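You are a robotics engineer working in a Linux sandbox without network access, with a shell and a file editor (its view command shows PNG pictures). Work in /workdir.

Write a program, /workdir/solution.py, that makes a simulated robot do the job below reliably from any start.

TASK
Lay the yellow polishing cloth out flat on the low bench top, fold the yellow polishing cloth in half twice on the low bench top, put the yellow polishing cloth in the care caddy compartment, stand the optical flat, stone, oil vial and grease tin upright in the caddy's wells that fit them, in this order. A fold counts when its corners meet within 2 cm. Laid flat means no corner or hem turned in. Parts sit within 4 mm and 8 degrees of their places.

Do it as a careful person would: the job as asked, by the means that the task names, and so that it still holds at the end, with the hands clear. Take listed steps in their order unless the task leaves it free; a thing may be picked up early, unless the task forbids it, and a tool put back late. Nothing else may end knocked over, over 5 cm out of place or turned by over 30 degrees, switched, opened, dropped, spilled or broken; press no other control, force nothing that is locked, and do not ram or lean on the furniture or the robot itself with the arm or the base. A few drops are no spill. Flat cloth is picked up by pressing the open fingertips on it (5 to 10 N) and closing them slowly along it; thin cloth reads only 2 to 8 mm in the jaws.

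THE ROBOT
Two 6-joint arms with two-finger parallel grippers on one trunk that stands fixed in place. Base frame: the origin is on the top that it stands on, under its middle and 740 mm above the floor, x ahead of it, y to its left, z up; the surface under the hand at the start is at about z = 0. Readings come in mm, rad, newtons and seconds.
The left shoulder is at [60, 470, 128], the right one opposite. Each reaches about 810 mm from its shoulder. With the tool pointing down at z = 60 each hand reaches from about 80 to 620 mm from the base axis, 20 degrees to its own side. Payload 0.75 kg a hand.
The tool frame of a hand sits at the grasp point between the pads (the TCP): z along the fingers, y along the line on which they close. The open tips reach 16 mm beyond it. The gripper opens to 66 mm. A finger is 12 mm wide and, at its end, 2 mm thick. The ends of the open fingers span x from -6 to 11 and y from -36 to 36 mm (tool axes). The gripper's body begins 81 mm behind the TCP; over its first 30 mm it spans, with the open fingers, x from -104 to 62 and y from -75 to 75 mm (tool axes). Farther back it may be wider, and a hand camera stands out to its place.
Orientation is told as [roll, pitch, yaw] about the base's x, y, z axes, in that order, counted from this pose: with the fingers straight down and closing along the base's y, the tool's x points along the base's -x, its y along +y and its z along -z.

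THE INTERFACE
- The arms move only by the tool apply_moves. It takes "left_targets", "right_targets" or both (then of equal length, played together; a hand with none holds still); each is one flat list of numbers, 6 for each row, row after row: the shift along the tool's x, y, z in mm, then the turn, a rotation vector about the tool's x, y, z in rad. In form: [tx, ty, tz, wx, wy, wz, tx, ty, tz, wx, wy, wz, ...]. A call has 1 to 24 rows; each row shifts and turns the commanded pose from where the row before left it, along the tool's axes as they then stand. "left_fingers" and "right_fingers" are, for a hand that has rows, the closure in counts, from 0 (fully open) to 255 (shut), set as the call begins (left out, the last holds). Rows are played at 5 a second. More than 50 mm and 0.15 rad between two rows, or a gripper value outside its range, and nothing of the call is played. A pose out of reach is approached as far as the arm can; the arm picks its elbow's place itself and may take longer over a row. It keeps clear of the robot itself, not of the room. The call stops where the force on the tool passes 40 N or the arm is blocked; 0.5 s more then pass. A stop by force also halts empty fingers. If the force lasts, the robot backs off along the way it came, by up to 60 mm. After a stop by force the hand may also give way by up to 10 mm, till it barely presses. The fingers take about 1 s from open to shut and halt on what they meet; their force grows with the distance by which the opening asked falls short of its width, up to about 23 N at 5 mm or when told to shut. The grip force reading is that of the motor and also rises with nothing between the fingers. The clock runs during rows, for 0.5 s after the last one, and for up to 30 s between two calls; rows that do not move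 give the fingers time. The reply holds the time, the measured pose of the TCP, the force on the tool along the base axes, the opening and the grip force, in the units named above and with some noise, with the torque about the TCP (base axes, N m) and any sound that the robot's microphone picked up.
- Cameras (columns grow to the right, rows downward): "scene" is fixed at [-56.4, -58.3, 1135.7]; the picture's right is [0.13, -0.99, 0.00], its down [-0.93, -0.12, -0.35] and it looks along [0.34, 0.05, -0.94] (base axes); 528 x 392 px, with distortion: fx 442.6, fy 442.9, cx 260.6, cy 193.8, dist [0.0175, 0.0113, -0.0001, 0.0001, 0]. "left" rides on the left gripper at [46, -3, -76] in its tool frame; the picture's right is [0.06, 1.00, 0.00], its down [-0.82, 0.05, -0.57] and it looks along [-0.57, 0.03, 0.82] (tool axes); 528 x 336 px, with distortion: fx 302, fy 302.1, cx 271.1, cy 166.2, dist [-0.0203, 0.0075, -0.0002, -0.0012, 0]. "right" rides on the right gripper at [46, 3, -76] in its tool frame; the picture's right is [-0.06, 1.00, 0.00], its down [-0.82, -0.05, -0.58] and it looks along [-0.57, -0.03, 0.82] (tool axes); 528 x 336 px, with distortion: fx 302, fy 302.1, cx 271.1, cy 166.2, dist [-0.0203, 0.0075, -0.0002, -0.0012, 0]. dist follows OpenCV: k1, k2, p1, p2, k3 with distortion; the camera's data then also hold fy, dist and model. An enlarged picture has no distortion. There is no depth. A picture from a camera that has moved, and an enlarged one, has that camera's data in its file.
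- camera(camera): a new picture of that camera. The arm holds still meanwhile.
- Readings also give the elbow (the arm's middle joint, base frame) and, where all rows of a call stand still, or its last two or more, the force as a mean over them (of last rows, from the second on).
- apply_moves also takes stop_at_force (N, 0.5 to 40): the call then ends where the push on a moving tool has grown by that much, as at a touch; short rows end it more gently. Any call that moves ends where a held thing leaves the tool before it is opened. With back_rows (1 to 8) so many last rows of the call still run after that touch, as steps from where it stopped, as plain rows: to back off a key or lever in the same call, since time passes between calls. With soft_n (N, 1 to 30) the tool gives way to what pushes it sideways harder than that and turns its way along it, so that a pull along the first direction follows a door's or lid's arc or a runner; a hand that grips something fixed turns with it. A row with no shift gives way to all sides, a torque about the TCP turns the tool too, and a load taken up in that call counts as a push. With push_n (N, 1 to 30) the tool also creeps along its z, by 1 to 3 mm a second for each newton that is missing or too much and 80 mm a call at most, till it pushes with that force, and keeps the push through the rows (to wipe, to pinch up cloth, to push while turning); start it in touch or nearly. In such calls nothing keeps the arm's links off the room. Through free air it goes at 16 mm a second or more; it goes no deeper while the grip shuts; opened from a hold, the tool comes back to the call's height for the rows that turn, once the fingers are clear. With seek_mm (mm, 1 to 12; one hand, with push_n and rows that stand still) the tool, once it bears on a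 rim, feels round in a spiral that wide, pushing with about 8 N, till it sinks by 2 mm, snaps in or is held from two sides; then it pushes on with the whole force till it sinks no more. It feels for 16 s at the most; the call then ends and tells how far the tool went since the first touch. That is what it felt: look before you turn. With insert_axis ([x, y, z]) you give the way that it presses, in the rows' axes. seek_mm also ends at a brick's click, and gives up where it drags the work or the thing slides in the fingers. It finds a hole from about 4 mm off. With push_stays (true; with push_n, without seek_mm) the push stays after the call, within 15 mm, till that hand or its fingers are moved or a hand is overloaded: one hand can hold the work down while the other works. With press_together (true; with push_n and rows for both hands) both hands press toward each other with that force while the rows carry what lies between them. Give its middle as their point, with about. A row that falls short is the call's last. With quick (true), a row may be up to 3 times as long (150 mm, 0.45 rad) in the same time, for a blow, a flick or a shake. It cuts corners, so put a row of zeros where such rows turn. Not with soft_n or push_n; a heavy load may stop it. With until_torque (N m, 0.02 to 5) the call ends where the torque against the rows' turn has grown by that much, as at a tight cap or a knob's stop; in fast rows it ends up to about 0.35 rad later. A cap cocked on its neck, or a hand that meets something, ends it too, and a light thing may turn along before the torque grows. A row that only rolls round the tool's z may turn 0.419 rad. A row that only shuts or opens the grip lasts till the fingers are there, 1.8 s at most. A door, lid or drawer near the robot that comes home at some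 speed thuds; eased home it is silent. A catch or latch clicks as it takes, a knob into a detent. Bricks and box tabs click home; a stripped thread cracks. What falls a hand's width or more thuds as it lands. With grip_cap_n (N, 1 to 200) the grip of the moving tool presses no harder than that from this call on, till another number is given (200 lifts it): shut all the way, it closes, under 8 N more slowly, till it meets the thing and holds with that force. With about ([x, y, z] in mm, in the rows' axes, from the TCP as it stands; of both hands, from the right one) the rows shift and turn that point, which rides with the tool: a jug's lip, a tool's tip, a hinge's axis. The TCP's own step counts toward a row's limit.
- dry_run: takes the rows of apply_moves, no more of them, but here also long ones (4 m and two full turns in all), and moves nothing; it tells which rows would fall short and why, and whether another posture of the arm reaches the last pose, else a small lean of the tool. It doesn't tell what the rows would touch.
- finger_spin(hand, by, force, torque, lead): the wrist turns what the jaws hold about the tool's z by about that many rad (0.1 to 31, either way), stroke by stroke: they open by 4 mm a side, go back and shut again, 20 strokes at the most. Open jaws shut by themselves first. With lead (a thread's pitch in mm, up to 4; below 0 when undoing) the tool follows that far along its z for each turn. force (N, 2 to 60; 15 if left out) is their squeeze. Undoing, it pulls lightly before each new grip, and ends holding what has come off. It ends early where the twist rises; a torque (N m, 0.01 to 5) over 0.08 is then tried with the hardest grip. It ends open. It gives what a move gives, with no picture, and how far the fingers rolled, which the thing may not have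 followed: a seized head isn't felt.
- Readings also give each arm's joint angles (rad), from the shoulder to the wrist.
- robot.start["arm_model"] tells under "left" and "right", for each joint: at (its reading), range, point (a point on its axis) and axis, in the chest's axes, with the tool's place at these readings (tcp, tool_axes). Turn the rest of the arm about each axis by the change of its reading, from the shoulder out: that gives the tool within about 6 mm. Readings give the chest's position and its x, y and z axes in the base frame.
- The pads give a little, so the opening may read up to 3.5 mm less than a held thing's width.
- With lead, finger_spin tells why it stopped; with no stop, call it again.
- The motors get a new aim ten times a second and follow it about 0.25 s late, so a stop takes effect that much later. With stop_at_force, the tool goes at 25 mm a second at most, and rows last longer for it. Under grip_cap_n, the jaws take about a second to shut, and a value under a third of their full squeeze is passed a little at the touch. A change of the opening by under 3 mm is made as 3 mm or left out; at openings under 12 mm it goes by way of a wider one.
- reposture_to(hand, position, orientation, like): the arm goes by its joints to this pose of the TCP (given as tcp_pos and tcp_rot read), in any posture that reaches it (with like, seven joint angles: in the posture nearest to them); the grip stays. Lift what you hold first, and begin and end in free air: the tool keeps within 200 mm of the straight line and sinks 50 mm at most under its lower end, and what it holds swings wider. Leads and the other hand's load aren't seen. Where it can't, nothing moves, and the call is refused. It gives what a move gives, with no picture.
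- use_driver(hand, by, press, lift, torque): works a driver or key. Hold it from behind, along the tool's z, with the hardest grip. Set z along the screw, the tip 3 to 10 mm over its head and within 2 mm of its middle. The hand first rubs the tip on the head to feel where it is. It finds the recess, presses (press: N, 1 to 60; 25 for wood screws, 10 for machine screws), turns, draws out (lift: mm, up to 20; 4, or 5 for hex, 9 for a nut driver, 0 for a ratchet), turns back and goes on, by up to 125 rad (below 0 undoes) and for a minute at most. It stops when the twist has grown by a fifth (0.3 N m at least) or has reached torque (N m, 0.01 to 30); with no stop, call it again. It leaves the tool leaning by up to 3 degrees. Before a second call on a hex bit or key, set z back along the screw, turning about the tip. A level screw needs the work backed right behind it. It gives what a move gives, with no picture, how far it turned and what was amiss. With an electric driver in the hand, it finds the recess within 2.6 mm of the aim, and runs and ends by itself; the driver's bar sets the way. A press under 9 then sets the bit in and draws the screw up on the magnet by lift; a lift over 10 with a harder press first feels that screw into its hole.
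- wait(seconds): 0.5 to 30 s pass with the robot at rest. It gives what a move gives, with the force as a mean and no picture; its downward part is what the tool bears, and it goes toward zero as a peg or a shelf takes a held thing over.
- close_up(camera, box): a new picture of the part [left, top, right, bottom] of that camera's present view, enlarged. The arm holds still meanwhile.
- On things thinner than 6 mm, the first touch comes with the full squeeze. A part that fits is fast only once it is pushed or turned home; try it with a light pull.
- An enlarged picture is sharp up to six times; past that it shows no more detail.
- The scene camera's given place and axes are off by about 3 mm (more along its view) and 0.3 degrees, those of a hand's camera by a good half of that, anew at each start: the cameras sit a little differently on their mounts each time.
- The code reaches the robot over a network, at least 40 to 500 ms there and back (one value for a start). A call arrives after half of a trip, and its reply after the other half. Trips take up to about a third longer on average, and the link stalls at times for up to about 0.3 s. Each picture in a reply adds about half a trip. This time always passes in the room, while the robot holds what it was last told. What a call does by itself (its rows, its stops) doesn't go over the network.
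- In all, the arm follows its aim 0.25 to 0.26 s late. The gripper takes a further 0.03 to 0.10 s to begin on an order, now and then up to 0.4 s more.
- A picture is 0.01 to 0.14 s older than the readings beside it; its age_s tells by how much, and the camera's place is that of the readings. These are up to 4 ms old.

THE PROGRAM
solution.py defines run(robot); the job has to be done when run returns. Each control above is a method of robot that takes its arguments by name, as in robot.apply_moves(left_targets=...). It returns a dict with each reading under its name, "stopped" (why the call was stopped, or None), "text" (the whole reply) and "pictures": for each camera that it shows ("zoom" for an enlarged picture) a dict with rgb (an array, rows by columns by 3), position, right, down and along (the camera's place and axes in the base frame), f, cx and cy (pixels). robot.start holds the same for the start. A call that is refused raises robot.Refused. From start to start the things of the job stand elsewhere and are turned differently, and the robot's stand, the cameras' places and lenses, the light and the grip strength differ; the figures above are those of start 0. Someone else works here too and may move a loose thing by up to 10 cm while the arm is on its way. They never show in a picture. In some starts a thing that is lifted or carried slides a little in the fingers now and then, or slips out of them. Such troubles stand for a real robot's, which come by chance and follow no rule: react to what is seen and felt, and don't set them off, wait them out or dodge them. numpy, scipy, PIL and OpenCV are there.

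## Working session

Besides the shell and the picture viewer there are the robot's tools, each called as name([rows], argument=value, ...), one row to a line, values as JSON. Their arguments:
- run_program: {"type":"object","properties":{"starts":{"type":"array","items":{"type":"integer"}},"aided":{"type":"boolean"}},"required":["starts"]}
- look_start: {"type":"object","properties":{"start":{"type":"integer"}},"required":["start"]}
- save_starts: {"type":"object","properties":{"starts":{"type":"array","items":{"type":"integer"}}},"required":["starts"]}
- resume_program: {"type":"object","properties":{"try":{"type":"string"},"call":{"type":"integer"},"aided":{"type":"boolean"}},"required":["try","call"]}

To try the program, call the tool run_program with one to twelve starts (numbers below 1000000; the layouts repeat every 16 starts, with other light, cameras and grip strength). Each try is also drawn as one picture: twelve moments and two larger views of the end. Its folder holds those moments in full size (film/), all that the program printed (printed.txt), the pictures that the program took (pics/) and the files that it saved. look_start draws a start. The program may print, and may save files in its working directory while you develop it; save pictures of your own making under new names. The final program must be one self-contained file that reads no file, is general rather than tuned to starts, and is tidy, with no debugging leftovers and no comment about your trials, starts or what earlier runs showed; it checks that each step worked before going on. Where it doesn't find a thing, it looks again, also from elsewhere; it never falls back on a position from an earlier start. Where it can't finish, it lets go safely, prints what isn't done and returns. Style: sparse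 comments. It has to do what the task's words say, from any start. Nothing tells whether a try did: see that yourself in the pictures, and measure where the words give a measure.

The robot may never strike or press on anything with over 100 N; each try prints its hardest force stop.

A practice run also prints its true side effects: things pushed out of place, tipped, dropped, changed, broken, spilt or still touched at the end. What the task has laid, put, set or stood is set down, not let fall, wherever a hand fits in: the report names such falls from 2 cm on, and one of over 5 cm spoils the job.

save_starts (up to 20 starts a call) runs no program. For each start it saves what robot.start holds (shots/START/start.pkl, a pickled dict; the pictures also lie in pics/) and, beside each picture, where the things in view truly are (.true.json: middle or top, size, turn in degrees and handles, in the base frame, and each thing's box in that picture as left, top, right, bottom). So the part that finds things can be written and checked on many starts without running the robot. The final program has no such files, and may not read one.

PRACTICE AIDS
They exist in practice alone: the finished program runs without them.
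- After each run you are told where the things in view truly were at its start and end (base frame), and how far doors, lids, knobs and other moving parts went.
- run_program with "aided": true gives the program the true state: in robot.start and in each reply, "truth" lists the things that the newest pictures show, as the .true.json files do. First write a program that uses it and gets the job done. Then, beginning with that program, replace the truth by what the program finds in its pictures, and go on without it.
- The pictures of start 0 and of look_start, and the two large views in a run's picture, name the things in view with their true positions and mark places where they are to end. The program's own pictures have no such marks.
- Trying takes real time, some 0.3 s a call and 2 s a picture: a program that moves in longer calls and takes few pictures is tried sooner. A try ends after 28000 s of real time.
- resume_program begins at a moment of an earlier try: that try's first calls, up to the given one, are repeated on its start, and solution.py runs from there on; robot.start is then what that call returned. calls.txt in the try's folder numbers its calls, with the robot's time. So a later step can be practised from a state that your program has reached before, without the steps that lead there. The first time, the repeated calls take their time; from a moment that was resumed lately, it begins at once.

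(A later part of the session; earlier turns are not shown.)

```bash
cd /workdir; sed -n 1,330p src/40_cloth.py
```

```text
# ---------------------------------------------------------------- the cloth

SIDE = 313.0
PINCH = 48.0
INSET = 14.0
FOLD_X = 234.0
RAMP = 250.0
HANGS = 138.0
SKEW = 7.0
MEET = vec(5, 6, 0)
STRIP_CORNER, DRAGGED = vec(144, 14), vec(-4, 5)
CLOTH_TIME = 5200.0
HANG = vec(340, 0, 580)
LAY = [(-25, 335), (-25, 282), (95, 238), (245, 75), (325, 22), (317, 4)]
DRAW = [(60, 350), (0, 300), (90, 262), (220, 200), (320, 100), (395, 14)]
# The second fold swings one end of the strip about its middle: bearing and rise in degrees, and slack.
ROLL = [(10, 3, 2), (25, 4, 4), (45, 4, 5), (67, 4, 5), (90, 4, 4), (105, 4, 3), (120, 6, 2), (135, 12, 1),
        (150, 22, 0), (163, 26, 0), (170, 20, 0), (176, 10, 0), (180, 0, 0)]


def sides_of(corners):
    return np.linalg.norm(corners - np.roll(corners, -1, 0), axis=1)


def farthest(A, B):
    return np.linalg.norm(A[:, None] - B, axis=2).max()


class Hold:
    """A place on a hem: u runs along the hem toward the other hold, v into the cloth."""

    def __init__(self, place, u, inside, skip=0.0):
        self.u, self.v = u, vec(-u[1], u[0]) * inside
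        self.place = place + skip * u

    def spot(self, outline, slant, margin):
        """Where to pinch a ridge that runs at this angle to the hem, with both fingers on the cloth."""
        c, s, half = abs(math.cos(slant)), abs(math.sin(slant)), PINCH / 2
        margin += 16 * s * c
        first = (self.place + self.u * (margin + max(INSET, half * s + 6 * c + 3))
                 + self.v * (margin + max(INSET, half * c + 6 * s + 3)))
        across = heading(bearing(self.u) + slant + math.pi / 2)[:2]
        for along, inward in sorted(itertools.product(range(0, 50, 4), (0, 3, 6)), key=lambda d: d[0] + 3 * d[1]):
            spot = first + along * self.u + inward * self.v
            if outline.covers(spot + np.outer((-1, 0, 1), across * (half + 2))).all():
                return spot
        return None


class Cloth:
    def __init__(self, bench):
        self.bench, self.rig = bench, bench.rig
        self.outline, self.shares, self.random = None, [], np.random.default_rng(0)
        taken = (bench.heights() > 0) & (MAP.points()[..., 0] > 150) & (MAP.points()[..., 1] > 60)
        taken &= MAP.fill(apply(bench.caddy, level(rectangle((0, 0), CADDY_HALF + 5)))) == 0
        self.limit = float(np.clip(MAP.points()[taken][:, 1].min(initial=230), 85, 230))
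        self.y, self.margin, self.way, self.drawn = min(self.limit - 195, -45), 0.0, 1, 0

    def make_room(self):
        """Tows the caddy to the right, clear of where the cloth is spread."""
        def aside():
            T = self.bench.caddy
            reach = apply(T, level(rectangle((0, 0), CADDY_HALF)))[:, 1].max() - T[1, 3]
            x = np.clip(T[0, 3], 380, 410)
            edge = self.bench.out_of_view(vec(x, -800, CADDY_TOP)[None]) - 800
            return flat_pose(x, min(T[1, 3], max(self.limit - 500 - reach, edge - 45)), yaw_of(T))

        self.bench.slide_caddy(aside, 15.0)

    def look(self, z=2.0):
        rough = Outline(self.bench.overview())
        if rough.area < 5000:
            self.bench.bring_into_view()
            rough = Outline(self.bench.overview())
        if rough.area < 5000:
            raise Failed("the cloth is not to be seen")
        self.outline = Outline(self.rig.zoom(np.vstack([level(rough.points + d, h) for d in (-35, 35) for h in (0, 10)])), z)
        return self.outline

    def pinch(self, goals, opening=PINCH, push=7, heights=(20, 8)):
        rig = self.rig
        rig.travel({h: shifted(T, 50 * UP) for h, T in goals.items()}, 140, fingers={h: opening for h in goals})
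        # Pressing makes the soft arm creep away from its shoulder.
        rig.lower({h: shifted(T, 2.5 * unit(at(rig.arm[h].shoulder - T[:3, 3], 0))) for h, T in goals.items()}, heights)
        rig.press({h: [None] * 7 for h in goals}, push)
        rig.press({h: [None] * 6 for h in goals}, push, {h: 0 for h in goals})
        log("  pinch", [(h, tip_of(rig.where(h)) - tip_of(T), rig.width(h)) for h, T in goals.items()])
        self.ease_off(goals)
        self.margin = 0.0 if self.holds(goals) else (self.margin + 4) % 16
        return self.holds(goals)

    def ease_off(self, hands):
        """Lifts the hands off the bench, into which they are still aimed after a push."""
        rig = self.rig
        for _ in range(2):
            if min(tip_of(rig.where(h))[2] for h in hands) < 8:
                rig.follow({h: [self.nudged(h, 26 * UP)] for h in hands}, 13)

    def nudged(self, hand, by):
        T = self.rig.where(hand)
        return stretch_to(self.rig.arm[hand], tip_of(T) + by, T[:3, :3], 588)

    def holds(self, hands):
        return all(self.rig.width(h) > 0.7 for h in hands)

    def let_go(self, hands, opening=36, away=(0, 0, 0)):
        self.rig.grip({h: opening for h in hands}, 3)
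        self.rig.follow({h: [self.nudged(h, z * UP + np.multiply(away, z / 70)) for z in (25, 70)] for h in hands}, 20)

    def put_down(self, hands):
        """Lowers whatever the hands still hold onto the free bench, and lets go."""
        rig = self.rig
        holding = [h for h in hands if self.holds([h])]
        for h in hands:
            if h not in holding:
                rig.grip({h: 36}, 2)
                rig.follow({h: [self.nudged(h, vec(0, 40 * np.sign(rig.arm[h].shoulder[1]), 60))]}, 25)
                rig.park(h)
        if len(holding) == 1 and tip_of(rig.where(holding[0]))[2] > 100:
            self.trail(holding[0])
        elif holding:
            floor = ndimage.maximum_filter(self.bench.heights(), 41)
            tips = {h: tip_of(rig.where(h)) for h in holding}
            rig.follow({h: [self.nudged(h, UP * min(0, MAP.sample(floor, [p])[0] + 25 - p[2]))] for h, p in tips.items()}, 25)
            self.let_go(holding)

    def abandon(self):
        self.put_down([h for h in HANDS if self.rig.width(h) < 12])

    def hanging(self, hand, tip):
        arm = self.rig.arm[hand]
        return stretch_to(arm, tip, pointing_down(bearing(tip - arm.shoulder)))

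    def trail(self, hand):
        """Lays the cloth that hangs from one hand on the middle of the bench."""
        rig = self.rig
        z = max(tip_of(rig.where(hand))[2], 300)
        rig.follow({hand: [self.nudged(hand, 40 * UP)]}, 25)
        rig.travel({hand: self.hanging(hand, vec(450, self.y, min(z, 420)))}, min(z, 420), 30)
        rig.follow({hand: [self.hanging(hand, vec(x, self.y, z)) for x, z in ((390, 200), (280, 30))]}, 25)
        self.let_go([hand])

    # ------------------------------------------------------------ bringing the corners out

    def lift_way(self, hand, T):
        """Poses that lift the cloth clear of the bench and let it hang over the middle."""
        arm, start = self.rig.arm[hand], tip_of(T)
        twist, out = wrap(bearing(-T[:3, 0]) - bearing(start - arm.shoulder)), at(start - arm.shoulder, 0)
        top = at(arm.shoulder + unit(out) * np.clip(norm(out), 330, 540), 520)
        stations = np.array([[*at(start, 40), twist], [*at(start, 200), 0.6 * twist], [*top, 0], [*HANG, 0]])
        marks = [a + (b - a) * s for a, b in zip(stations, stations[1:]) for s in (0, 0.25, 0.5, 0.75)] + [stations[-1]]
        return [stretch_to(arm, m[:3], pointing_down(bearing(m[:3] - arm.shoulder) + m[3])) for m in marks]

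    def lift(self, tips):
        """Hangs the cloth from one hand, taking it near a tip of its outline."""
        heights, apex, options = self.bench.heights("tray"), self.outline.apex(), []
        for tip in tips:
            spot = self.outline.hold_near(tip["at"], tip["inward"], PINCH + 32 + self.margin)
            worth = tip["own"] - tip["angle"] if apex is None else -norm(tip["at"] - self.outline.points[apex]) / 100
            worth += 1.5 * self.random.random()
            for hand, off, flip, lean in itertools.product(HANDS, (-0.6, 0, 0.6), (0, math.pi), np.arange(-0.6, 0.61, 0.2)):
                arm, T = self.rig.arm[hand], tip_pose(at(spot, 0), leaning(bearing(tip["inward"]) + off + flip, lean))
                comfort = ease(arm, [T, shifted(T, 50 * UP)])
                if comfort > 0 and clearance(heights, T, PINCH) > 8:
                    options.append((worth + 4 * comfort - abs(lean) - 0.4 * abs(off) - 0.15 * abs(arm.inverse(T)[0][5]), hand, T))
        for _, hand, T in sorted(options, key=lambda option: -option[0])[:30]:
            way = self.lift_way(hand, T)
            if ease(self.rig.arm[hand], way) > 0:
                log(" lift", hand, tip_of(T))
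                if self.pinch({hand: T}) and not self.rig.follow({hand: way}, 30) and self.holds([hand]):
                    return hand
                return self.put_down([hand])
        raise Failed("the cloth is out of reach")

    def catch(self, hand):
        """Takes the hanging cloth's lowest tip, which is one of its corners."""
        rig, inward = self.rig, -np.sign(self.rig.arm[hand].shoulder[1])
        near, rays = at(HANG, 270), []
        for place, yaw, back in ((70, 78, 190), (118, 112, 160), (70, 78, 190)):
            T = tip_pose(near - back * heading(inward * math.radians(place)), leaning(inward * math.radians(yaw), 1.0))
            T = stretch_to(rig.arm[hand], tip_of(T), T[:3, :3], 590)
            rig.travel({hand: T}, 100, fingers={hand: FULL_OPEN})
            view = rig.look(hand, learn=False)
            seen = low_rays(view, near)
            dbg_low(view, seen)
            rays += [seen] if seen else []
            near = at(near, np.clip(seen[0][1][2], 160, 380) if seen else 380)
            if len(rays) == 2:
                break
        else:
            return False
        tips = [(p[2] + 2 * miss, p - UP * miss / 2) for p, miss in itertools.starmap(crossing, itertools.product(*rays))
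                if miss < 50 and norm((p - HANG)[:2]) < 150]
        log("  catch", [crossing(*r) for r in itertools.product(*rays)])
        if not tips:
            return False
        tip = min(tips, key=lambda t: t[0])[1]
        for yaw in inward * np.radians((105, 95, 115, 85, 125)):
            way = [tip_pose(tip + 17 * UP + s * heading(yaw), leaning(yaw, 1.45)) for s in (-100, -60, -30, 20)]
            if ease(rig.arm[hand], way) > 0:
                for T, step in zip(way, (30, 20, 16, 16)):
                    rig.follow({hand: [T]}, step)
                dbg_low(rig.look(hand, learn=False), [(0, tip)])
                rig.grip({hand: 0}, 6)
                log("  caught", rig.width(hand), tip_of(rig.where(hand)) - tip)
                return self.holds([hand])
        return False

    def draw_out(self):
        """Lays the cloth, which hangs between the hands, on the bench with its flaps trailing."""
        rig = self.rig
        gap = norm(tip_of(rig.where("left")) - tip_of(rig.where("right"))) + 30
        y, ways, self.way = min(self.y, self.limit - 55 - gap / 2), {}, -self.way
        for hand, side in zip(HANDS, (1, -1)):
            arm, now = rig.arm[hand], rig.where(hand)
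            way = [stretch_to(arm, vec(360 + self.way * (s - 230), y + side * gap / 2, z), pointing_down(-side * 1.2))
                   for s, z in DRAW]
            ways[hand] = [rig.within_reach(hand, between(now, way[0], s)) for s in (0.25, 0.5, 0.75)] + way
        log("  draw", self.way, gap, y, [round(ease(rig.arm[h], ways[h]), 2) for h in HANDS])
        if rig.follow(ways, 22):
            return self.put_down(HANDS)
        self.let_go(HANDS)

    def hand_over(self, giver):
        rig, taker, ways = self.rig, other(giver), {}
        for hand in HANDS:
            arm = rig.arm[hand]
            goal = self.hanging(hand, HANG + (0, 95 * np.sign(arm.shoulder[1]), -30))
            ways[hand] = [rig.within_reach(hand, between(rig.where(hand), goal, s)) for s in np.linspace(0.2, 1, 5)]
        rig.follow(ways, 25)
        rig.grip({giver: FULL_OPEN}, 4)
        rig.follow({giver: [ways[giver][-1] @ pose(-90 * UP, np.eye(3))], taker: [ways[taker][-1]]}, 25)
        return taker

    def shake_out(self, tips):
        """Hangs the cloth up, and gets hold of two places on it that lie far apart."""
        rig, hand = self.rig, self.lift(tips)
        needed = 315
        for twist in (0.0, 0.6, -0.6, 0.0, 0.5) if hand else ():
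            T = self.hanging(hand, HANG)
            rig.follow({hand: [stretch_to(rig.arm[hand], HANG, turn(twist * UP) @ T[:3, :3])]}, 20, 0.08)
            rig.grip({hand: 0}, 4)
            if not self.holds([hand]):
                break
            if self.catch(other(hand)):
                if norm(tip_of(rig.where("left")) - tip_of(rig.where("right"))) > needed:
                    return self.draw_out()
                log("  hand over")
                hand, needed = self.hand_over(hand), needed - 45
        if hand:
            self.put_down(HANDS)

    # ------------------------------------------------------------ two hands

    def hauls(self, grips, stations, slants=None):
        """Poses of both hands through stations (x, y, z, bearing from right to left, gap), from where they pinch."""
        tips = [tip_of(grips[h]) for h in HANDS]
        first = vec(*(tips[0] + tips[1])[:2] / 2, 30, bearing(tips[0] - tips[1]), norm(tips[0] - tips[1]))
        stations = [first + (0, 0, 60, 0, 0)] + [vec(*s) for s in stations]
        marks = [(first, 0.0)] + [(a + (b - a) * s, min(1.0, max(0.0, k - 1 + s)))
                                  for k, (a, b) in enumerate(zip([first] + stations, stations)) for s in (0.25, 0.5, 0.75, 1.0)]
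        ways = {}
        for hand, side in zip(HANDS, (0.5, -0.5)):
            T, slant = grips[hand], (slants or {}).get(hand, 0.0)
            yaw, lean = bearing(-T[:3, 0]), math.asin(T[2, 0] * -1)
            ways[hand] = [stretch_to(self.rig.arm[hand], m[:3] + side * m[4] * heading(m[3]),
                                     leaning(yaw + m[3] - first[3] + slant * s, lean * (1 - s))) for m, s in marks]
        return ways

    def spread_plan(self, holds, span):
        """Pinches at two holds, and the way on which the cloth is lifted, stretched and drawn out on the bench."""
        heights, best = self.bench.heights(), (-np.inf,)
        for pair in (holds, holds[::-1]):
            line = bearing(pair[0].place - pair[1].place)
            swing = wrap(math.pi / 2 - line)
            if abs(swing) > 2.0:
                continue
            options = []
            for hand, hold in zip(HANDS, pair):
                arm, found = self.rig.arm[hand], {0: [], math.pi: []}
                spots = {s: hold.spot(self.outline, s, self.margin) for s in np.radians((0, 30, -30, 60, -60, 90))}
                for slant, flip, lean in itertools.product(spots, found, np.arange(-0.7, 0.71, 0.175)):
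                    if spots[slant] is None:
                        continue
                    T = tip_pose(at(spots[slant], 0), leaning(bearing(hold.u) + slant + flip, lean))
                    comfort = ease(arm, [T, shifted(T, 50 * UP)])
                    if comfort > 0 and clearance(heights, T, PINCH) > 8:
                        found[flip].append((4 * comfort - 0.6 * abs(lean) - 0.7 * abs(slant) - 0.08 * abs(arm.inverse(T)[0][5]),
                                            T, (spots[slant] - hold.place) @ hold.u, slant, lean))
                options.append([o for some in found.values() for o in sorted(some, key=lambda option: -option[0])[:7]])
            pairs = sorted(itertools.product(*options), key=lambda p: -p[0][0] - p[1][0])
            for left, right in [p for p in pairs if hands_apart(p[0][1], p[1][1]) > 14][:60]:
                score = left[0] + right[0] - 0.15 * abs(swing)
                if score <= best[0]:
                    break
                grips = {"left": left[1], "right": right[1]}
                now = tip_of(left[1]) - tip_of(right[1])
                end = bearing(now) + wrap(math.pi / 2 - bearing(now))
                slants = {h: wrap(bearing(now * s) - bearing(hold.u)) for h, hold, s in zip(HANDS, pair, (-1, 1))}
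                gap = max(span - left[2] - right[2], norm(now) - 10)
                way = -np.sign(np.cross(at(pair[0].u, 0), at(pair[0].v, 0))[2])
                x = 350 - 205 * way
                ways = self.hauls(grips, [(x + 90 * way, self.y, 240, end, max(norm(now), min(gap, norm(now) + 50)))]
                                  + [(x + s * way, self.y, z, end, gap) for s, z in LAY], slants)
                if (all(ease(self.rig.arm[h], ways[h]) > 0 for h in HANDS)
                        and min(map(hands_apart, *ways.values())) > 10):
                    best = (score, grips, ways, way)
                    self.info = (np.degrees([left[3], right[3]]), np.array([left[4], right[4]]), way, np.degrees(swing).round())
        return best[1:]

    def slackened(self, ways, reached):
        """The hands' ways, drawn together if the taut cloth has held them back."""
        gaps = [tip_of(A) - tip_of(B) for A, B in zip(*ways.values())]
        gap = norm(tip_of(self.rig.where("left")) - tip_of(self.rig.where("right")))
        log("   gap", round(norm(gaps[reached])), round(gap))
        if norm(gaps[reached]) < gap + 18:
            return ways
        return {h: [self.rig.within_reach(h, shifted(T, side * unit(d) * min(0.0, gap - norm(d)))) for T, d in zip(ways[h], gaps)]
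                for h, side in zip(HANDS, (0.5, -0.5))}

    def spread(self, grips, ways, way):
        rig = self.rig
        if not self.pinch(grips):
            return self.put_down(HANDS)
        for first, last in ((1, 9), (9, 13), (13, -4)):
            stopped = rig.follow({h: w[first:last] for h, w in ways.items()}, 25)
            ways = self.slackened(ways, last - 1)
            if stopped and last < 0 or not self.holds(HANDS):
```

```bash
cd /workdir; sed -n 331,610p src/40_cloth.py
```

```text
                return self.put_down(HANDS)
        st(rig, "down")
        rig.follow({h: w[-1:] for h, w in ways.items()}, 8)
        rig.play({h: [None] * 4 for h in HANDS}, push_n=6)
        stroke = {h: [self.nudged(h, (s * way, 0, 0)) for s in (0, 0, 3, 7, 12, 18, 24, 30)] for h in HANDS}
        rig.play(stroke, {h: 58 for h in HANDS}, push_n=6)
        self.ease_off(HANDS)
        self.let_go(HANDS, 58)
        self.drawn = way

    def smooth(self, corners, way):
        """Strokes the hem that was held outward with the shut fingertips, to draw out the pinches' ridge."""
        rig, lead = self.rig, corners[[2, 1] if way > 0 else [3, 0]]
        out = at(unit(lead.mean(0) - corners.mean(0)), 0)
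        u = unit(at(lead[1] - lead[0], 0))
        goals = {h: shifted(stretch_to(rig.arm[h], at(p, 0) + 30 * s * u + 28 * out, leaning(bearing(s * u), 0)), -40 * out)
                 for h, p, s in zip(HANDS, lead, (1, -1))}
        rig.travel({h: shifted(T, 40 * UP) for h, T in goals.items()}, 130, fingers={h: 0 for h in HANDS})
        rig.lower(goals, (18, 7))
        rig.play({h: [None] * 5 for h in HANDS}, push_n=7)
        rig.follow({h: [self.nudged(h, 40 * out)] for h in HANDS}, 8, push_n=7)
        self.ease_off(HANDS)
        self.let_go(HANDS, 0)

    def tauten(self, ends, insets, by):
        """Pins one corner with a fingertip and draws the opposite one away from it."""
        rig, order = self.rig, np.argsort(-ends[:, 1])
        d = unit(at(ends[order[0]] - ends[order[1]], 0))
        outward = dict(zip(HANDS, (d, -d)))
        goals = {h: self.hanging(h, at(ends[k], 0) - insets[k] * outward[h]) for h, k in zip(HANDS, order)}
        hand = min(HANDS, key=lambda h: outward[h][0])
        span = lambda: (tip_of(rig.where("left")) - tip_of(rig.where("right"))) @ d
        rig.travel({h: shifted(T, 40 * UP) for h, T in goals.items()}, 130, fingers={h: 0 for h in HANDS})
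        rig.lower(goals, (18, 7))
        rig.press({h: [None] * 5 for h in HANDS}, 4)
        start, led = span(), 0.0
        for _ in range(8):
            step = min(start + by - span(), 6.0)
            if step < 0.7:
                break
            rig.play({hand: [self.nudged(hand, step * outward[hand])]})
            led += step
        rig.play({hand: [self.nudged(hand, 0.7 * (span() - start - led) * outward[hand])]})
        log("  tauten", round(by, 1), round(span() - start, 1))
        self.ease_off(HANDS)

    def spreads(self, tips):
        """Pairs of holds on one hem, with the hem's length between them, the most promising first."""
        def hold(hem, way, skip=0.0):
            return Hold(hem[0], unit(hem[:70][-1] - hem[0]), way, skip)

        hems = [(a["hems"][way], way, a["own"]) for a in tips for way in (1, -1)]
        # Doubled hems cast shade as folds do, so the legs of a triangle are taken on trust.
        hems += [(self.outline.hem(self.outline.apex(way), way, np.ones(len(self.outline.points)), 10.0), way, 0.7)
                 for way in (1, -1) if self.outline.apex() is not None]
        options = []
        for hem, way, own in hems:
            length, start, end = norm(hem[-1] - hem[0]), hold(hem, way), hold(hem[::-1], -way, 8.0)
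            if length > 190:
                ends = [b for b in tips if norm(b["at"] - hem[-1]) < 25 and norm(b["at"] - hem[0]) > SIDE - 25]
                end = Hold(ends[0]["at"], end.u, -way) if ends else end
                worth = length / 100 + 2 * own + sum(0.5 + 2 * b["own"] for b in ends[:1])
                options.append((worth, [start, end], SIDE if ends else norm(end.place - start.place)))
        for a, b in itertools.permutations(tips, 2):
            gap = b["at"] - a["at"]
            if min(a["own"], b["own"]) > 0.5 and 140 < norm(gap) < SIDE + 12:
                start, end = hold(a["hems"][1], 1), hold(b["hems"][-1], -1)
                facing = min(start.u @ unit(gap), -end.u @ unit(gap))
                if facing > 0.2:
                    options.append((norm(gap) / 200 + facing + 2 * (a["own"] + b["own"]), [start, end], SIDE))
        options = [(worth + 0.4 * self.random.random(), *rest) for worth, *rest in options]
        return sorted((o for o in options if o[0] > 4.2 - 2.5 * self.outline.area / SIDE ** 2), key=lambda option: -option[0])

    def step(self):
        """Spreads the cloth by a hem, or shakes it out if none shows or spreading has ceased to help."""
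        tips, share = self.outline.tips(), self.outline.area / SIDE ** 2
        self.shares = self.shares[-3:] + [share]
        stuck = len(self.shares) == 4 and share < min(0.85, self.shares[0] + 0.08)
        for worth, holds, span in [] if stuck else self.spreads(tips)[:5]:
            plan = self.spread_plan(holds, span)
            log(" pair", round(worth, 1), holds[0].place, holds[1].place, round(span), bool(plan))
            if plan:
                log("  plan", self.info, self.margin)
                return self.spread(*plan)
        self.shares = []
        self.shake_out(tips)

    def laid_out(self, corners, gaps):
        """Whether the cloth lies roughly open, and square to the robot."""
        sides, mid = sides_of(corners), corners.mean(0)
        return (sides.min() > 275 and sides.max() < 330 and gaps.max() < 38 and self.outline.area > 0.86 * SIDE ** 2
                and abs(mid[0] - 340) < 85 and abs(mid[1] - self.y) < 50 and abs(bearing(corners[1] - corners[0])) < 0.35)

    def flatten(self):
        """Works on the cloth till it lies flat, with no corner or hem turned in; returns its corners."""
        tried, self.shares = [], []
        while self.rig.state["time_s"] < CLOTH_TIME:
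            corners, gaps = self.look().quadrangle()
            sides, drawn, self.drawn = sides_of(corners), self.drawn, 0
            short = SIDE * math.sqrt(2) + vec(SKEW, -SKEW) - np.linalg.norm(corners[:2] - corners[2:], axis=1)
            shear, worst = (short[0] - short[1]) / 2, gaps.argmax()
            dbg_state(self, corners, gaps, sides, short)
            if not self.laid_out(corners, gaps):
                tried.clear()
                self.step()
            elif drawn and sides.min() < 305:
                log(" smooth")
                self.smooth(corners, drawn)
            elif gaps[worst] > 9.3 and ("comb", worst) not in tried:
                tried.append(("comb", worst))
                log(" comb", worst)
                self.comb(corners, gaps, worst)
            elif gaps[worst] > (9.3 if "tauten" in tried else 12.5):
                tried.clear()
                log(" turn over", worst)
                self.turn_over(corners, worst)
            elif sides.min() > 298 and tried.count("tauten") < 1 + (shear > 2.4):
                tried.append("tauten")
                self.tauten(corners[::2], np.maximum(gaps[::2] + 13, 20), min(1.45 * shear, shear + 6) + np.clip(short.mean(), 0, 3) + 4)
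            elif sides.min() > 299.5:
                return corners
            else:
                tried.clear()
                self.step()
        raise Failed("the cloth does not come to lie flat")

    # ------------------------------------------------------------ folding

    def halve(self, corners, way, end, spare):
        """Lifts the cloth by a ridge across it and lays it down double, the lower layer longer by twice spare."""
        rig, near, far = self.rig, level(corners[[3, 0]]), level(corners[[2, 1]])
        ends = (near + far) / 2 - way * spare * unit((far - near).sum(0))
        u = unit(ends[1] - ends[0])
        grips = {h: tip_pose(p + s * INSET * u, leaning(bearing(-s * u), 0)) for h, p, s in zip(HANDS, ends, (1, -1))}
        gap, leg = norm(ends[1] - ends[0]) - 2 * INSET, HANGS + spare
        stations = [(way * (end - ends[:, 0].mean()), leg + 22), (RAMP, leg + 22), (RAMP - 8, leg + 6), (RAMP - 130, leg - 26), (45, 42), (0, 13)]
        ways = self.hauls(grips, [(end - way * back, self.y, z, math.pi / 2, gap) for back, z in stations])
        if (not self.pinch(grips) or rig.follow({h: w[1:13] for h, w in ways.items()}, 16) or st(rig, "hung")
                or rig.follow({h: w[16:17] for h, w in ways.items()}, 16) or st(rig, "ramp")
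                or rig.follow({h: w[17:] for h, w in ways.items()}, 16) or not self.holds(HANDS)):
            return self.put_down(HANDS)
        st(rig, "laid")
        return True

    def turn_over(self, corners, k):
        """Doubles the cloth so that a corner which is turned under lies upside down, opens it, and spreads the cloth anew."""
        way = np.sign(corners[k, 0] - corners[:, 0].mean())
        if self.halve(corners, way, 335 + 95 * way, 38.0):
            self.let_go(HANDS, away=(12 * way, 0, 0))
            corners, gaps = self.look().quadrangle()
            dbg_state(self, corners, gaps, sides_of(corners), 0)
            if 9.3 < gaps[k ^ 1] < 38:
                self.comb(corners, gaps, k ^ 1)

    def comb(self, corners, gaps, k):
        """Holds the cloth down with one finger while the other skims outward over a corner that is turned up."""
        rig, d, options = self.rig, at(unit(unit(corners[k - 1] - corners[k]) + unit(corners[k - 3] - corners[k])), 0), []
        start = at(corners[k], 0) + (2 * gaps[k] + 10) * d
        for hand, flip, lean in itertools.product(HANDS, (1, -1), np.arange(-0.6, 0.61, 0.15)):
            T = tip_pose(start, turn(0.06 * np.cross(UP, d)) @ leaning(bearing(d) + flip * math.pi / 2, lean))
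            comfort = ease(rig.arm[hand], [T, shifted(T, 50 * UP), shifted(T, -40 * d)])
            if comfort > 0 and clearance(self.bench.heights(), T, FULL_OPEN) > 8:
                options.append((4 * comfort - abs(lean) - 0.1 * abs(rig.arm[hand].inverse(T)[0][5]), hand, T))
        if not options:
            return
        _, hand, T = max(options, key=lambda option: option[0])
        rig.travel({hand: shifted(T, 50 * UP)}, 130, fingers={hand: 6})
        rig.lower({hand: T}, (20, 7))
        rig.press({hand: [None] * 5}, 4)
        rig.press({hand: [self.nudged(hand, -s * d) for s in (12, 20, 26, 31, 35, 35)]}, 4, {hand: FULL_OPEN})
        self.ease_off([hand])

    def roll(self, end):
        """Swings the strip's right end, which the hand still holds, about the strip's middle and onto this place."""
        rig, start = self.rig, tip_of(self.rig.where("right"))
        mid, out, way = at(start + end, 24) / 2, at(start - end, 0) / 2, []
        for a, rise, slack in ROLL:
            a, rise = bearing(out) + math.radians(a), math.radians(rise)
            tip = mid + (norm(out) - slack) * (math.cos(rise) * heading(a) + math.sin(rise) * UP)
            way.append(stretch_to(rig.arm["right"], tip, leaning(a, 0)))
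        if rig.follow({"right": way}, 15):
            return self.put_down(["right"])
        rig.follow({"right": way[-1:]}, 10)
        st(rig, "rolled")
        self.let_go(["right"], 26, away=(-45, 0, 0))
        return True

    def mismatch(self, toward, z=0.0, under=None):
        """How far apart the corners of the folded cloth are, which lie toward this bearing; endless if it is no neat square.

        A top layer that overshoots hides the corners under it; under tells where those should be."""
        outline = self.look(z + 4)
        _, size, angle = cv2.minAreaRect(outline.points.astype(np.float32))
        first = toward - math.pi / 4
        first += wrap(math.radians(angle) - first, math.pi / 2)
        tips = outline.layer_corners([heading(first + a)[:2] for a in (0, math.pi / 2)], z + 5)
        dbg_fold(self, tips, size, z, under)
        if min(size) < 140 or outline.area < 0.22 * SIDE ** 2:
            return math.inf
        hidden = 0.0 if under is None else tips[:, 1].max() - under[:, 1].min()
        return max(farthest(tips, tips), hidden, 2 * max(size) - SIDE - 8)

    def fold(self, within):
        """Lays the cloth flat and folds it twice; returns whether its corners meet."""
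        rig, corners = self.rig, self.flatten()
        st(rig, "flat")
        if not self.halve(corners, -1, FOLD_X, 0.0):
            return False
        end = tip_of(rig.where("left"))
        self.let_go(["left"], away=(-12, 0, 0))
        rig.park("left")
        st(rig, "left")
        strip = Outline(rig.zoom(level(rectangle(end[:2] + (100, -30), 100))), 3.0)
        lower = strip.layer_corners(np.eye(2), 3.0) if strip.area > 5000 else np.zeros((1, 2))
        dbg_strip(self, strip, lower, end)
        if farthest(lower, lower) > within or farthest(lower, end[None, :2] + STRIP_CORNER) > 22:
            return self.let_go(["right"], away=(-12, 0, 0))
        return self.roll(end + MEET) and self.mismatch(math.pi / 4, under=lower + DRAGGED) < within

    def stow(self):
        """Tows the folded cloth by its closed corner, low over the caddy's wall and into the compartment.

        Returns the bearing toward which its corners then lie, or None if it could not be picked up."""
        rig, arm, caddy = self.rig, self.rig.arm["right"], self.bench.find_caddy()
        closed = min(self.look(4).tips(), key=lambda t: t["at"].sum())["at"]
        d = unit(at(self.outline.mid - closed, 0))
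        start, mid = at(closed, 0) + (17 + self.margin / 2) * d, apply(caddy, level(TRAY_MID))
        way = max((caddy[:3, :3] @ heading(a) for a in np.radians((45, 135, 225, 315))), key=lambda w: w @ unit(mid - start))
        end, way = mid + 96 * way, heading(bearing(way) - 0.09)
        yaw, twist = bearing(d), wrap(bearing(-way) - bearing(d))
        back, entry = start - 30 * d, end - 284 * way
        stations = [(at(start - 10 * d, 30), 0, -0.15), (at(back, 65), 0, -0.3)]
        stations += [(at(back + (entry - back) * s, 65), s, -0.3) for s in (0.25, 0.5, 0.75, 1.0)]
        stations += [(at(end - 60 * way, 65), 1, -0.3), (at(end - 20 * way, 25), 1, -0.15), (at(end, 8), 1, 0)]
        poses = [stretch_to(arm, p, leaning(yaw + twist * s, lean)) for p, s, lean in stations]
        if (not self.pinch({"right": tip_pose(start, leaning(yaw, 0))}, 56, 3, (26, 14, 6))
                or rig.follow({"right": poses[:2]}, 14)):
            return self.put_down(["right"])
        if rig.follow({"right": poses[2:7]}, 19) or rig.follow({"right": poses[7:]}, 12):
            self.put_down(["right"])
        else:
            self.let_go(["right"], 50)
        return bearing(-way)

    def in_tray(self):
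        """Whether the cloth, as last seen, lies within the compartment's walls."""
        P = apply(inv(self.bench.find_caddy()), level(self.outline.points))[:, :2]
        log("  inside", TRAY_HALF - abs(P - TRAY_MID).max())
        return abs(P - TRAY_MID).max() < TRAY_HALF + 4

    def still_stowed(self):
        outline = self.look(CADDY_FLOOR + 4)
        return outline.area < 0.32 * SIDE ** 2 and norm(outline.mid - self.bench.tray().mean(0)[:2]) < 45

    def put_away(self):
        """One go at flattening, folding and stowing the cloth; returns whether it lies well folded in the compartment."""
        within = 17.5 + 2.0 * self.rig.state["time_s"] / CLOTH_TIME
        self.make_room()
        if not self.fold(within):
            return False
        for _ in range(3):
            toward = self.stow()
            if toward is not None or self.mismatch(math.pi / 4) > within:
                break
        if toward is None:
            return False
        moved = self.bench.bring_into_view()
        if self.mismatch(toward, CADDY_FLOOR) < within + 1.5 and self.in_tray():
            return True
        hand = moved and self.lift(self.outline.tips())
        if hand:
            self.put_down([hand])
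        return False
```

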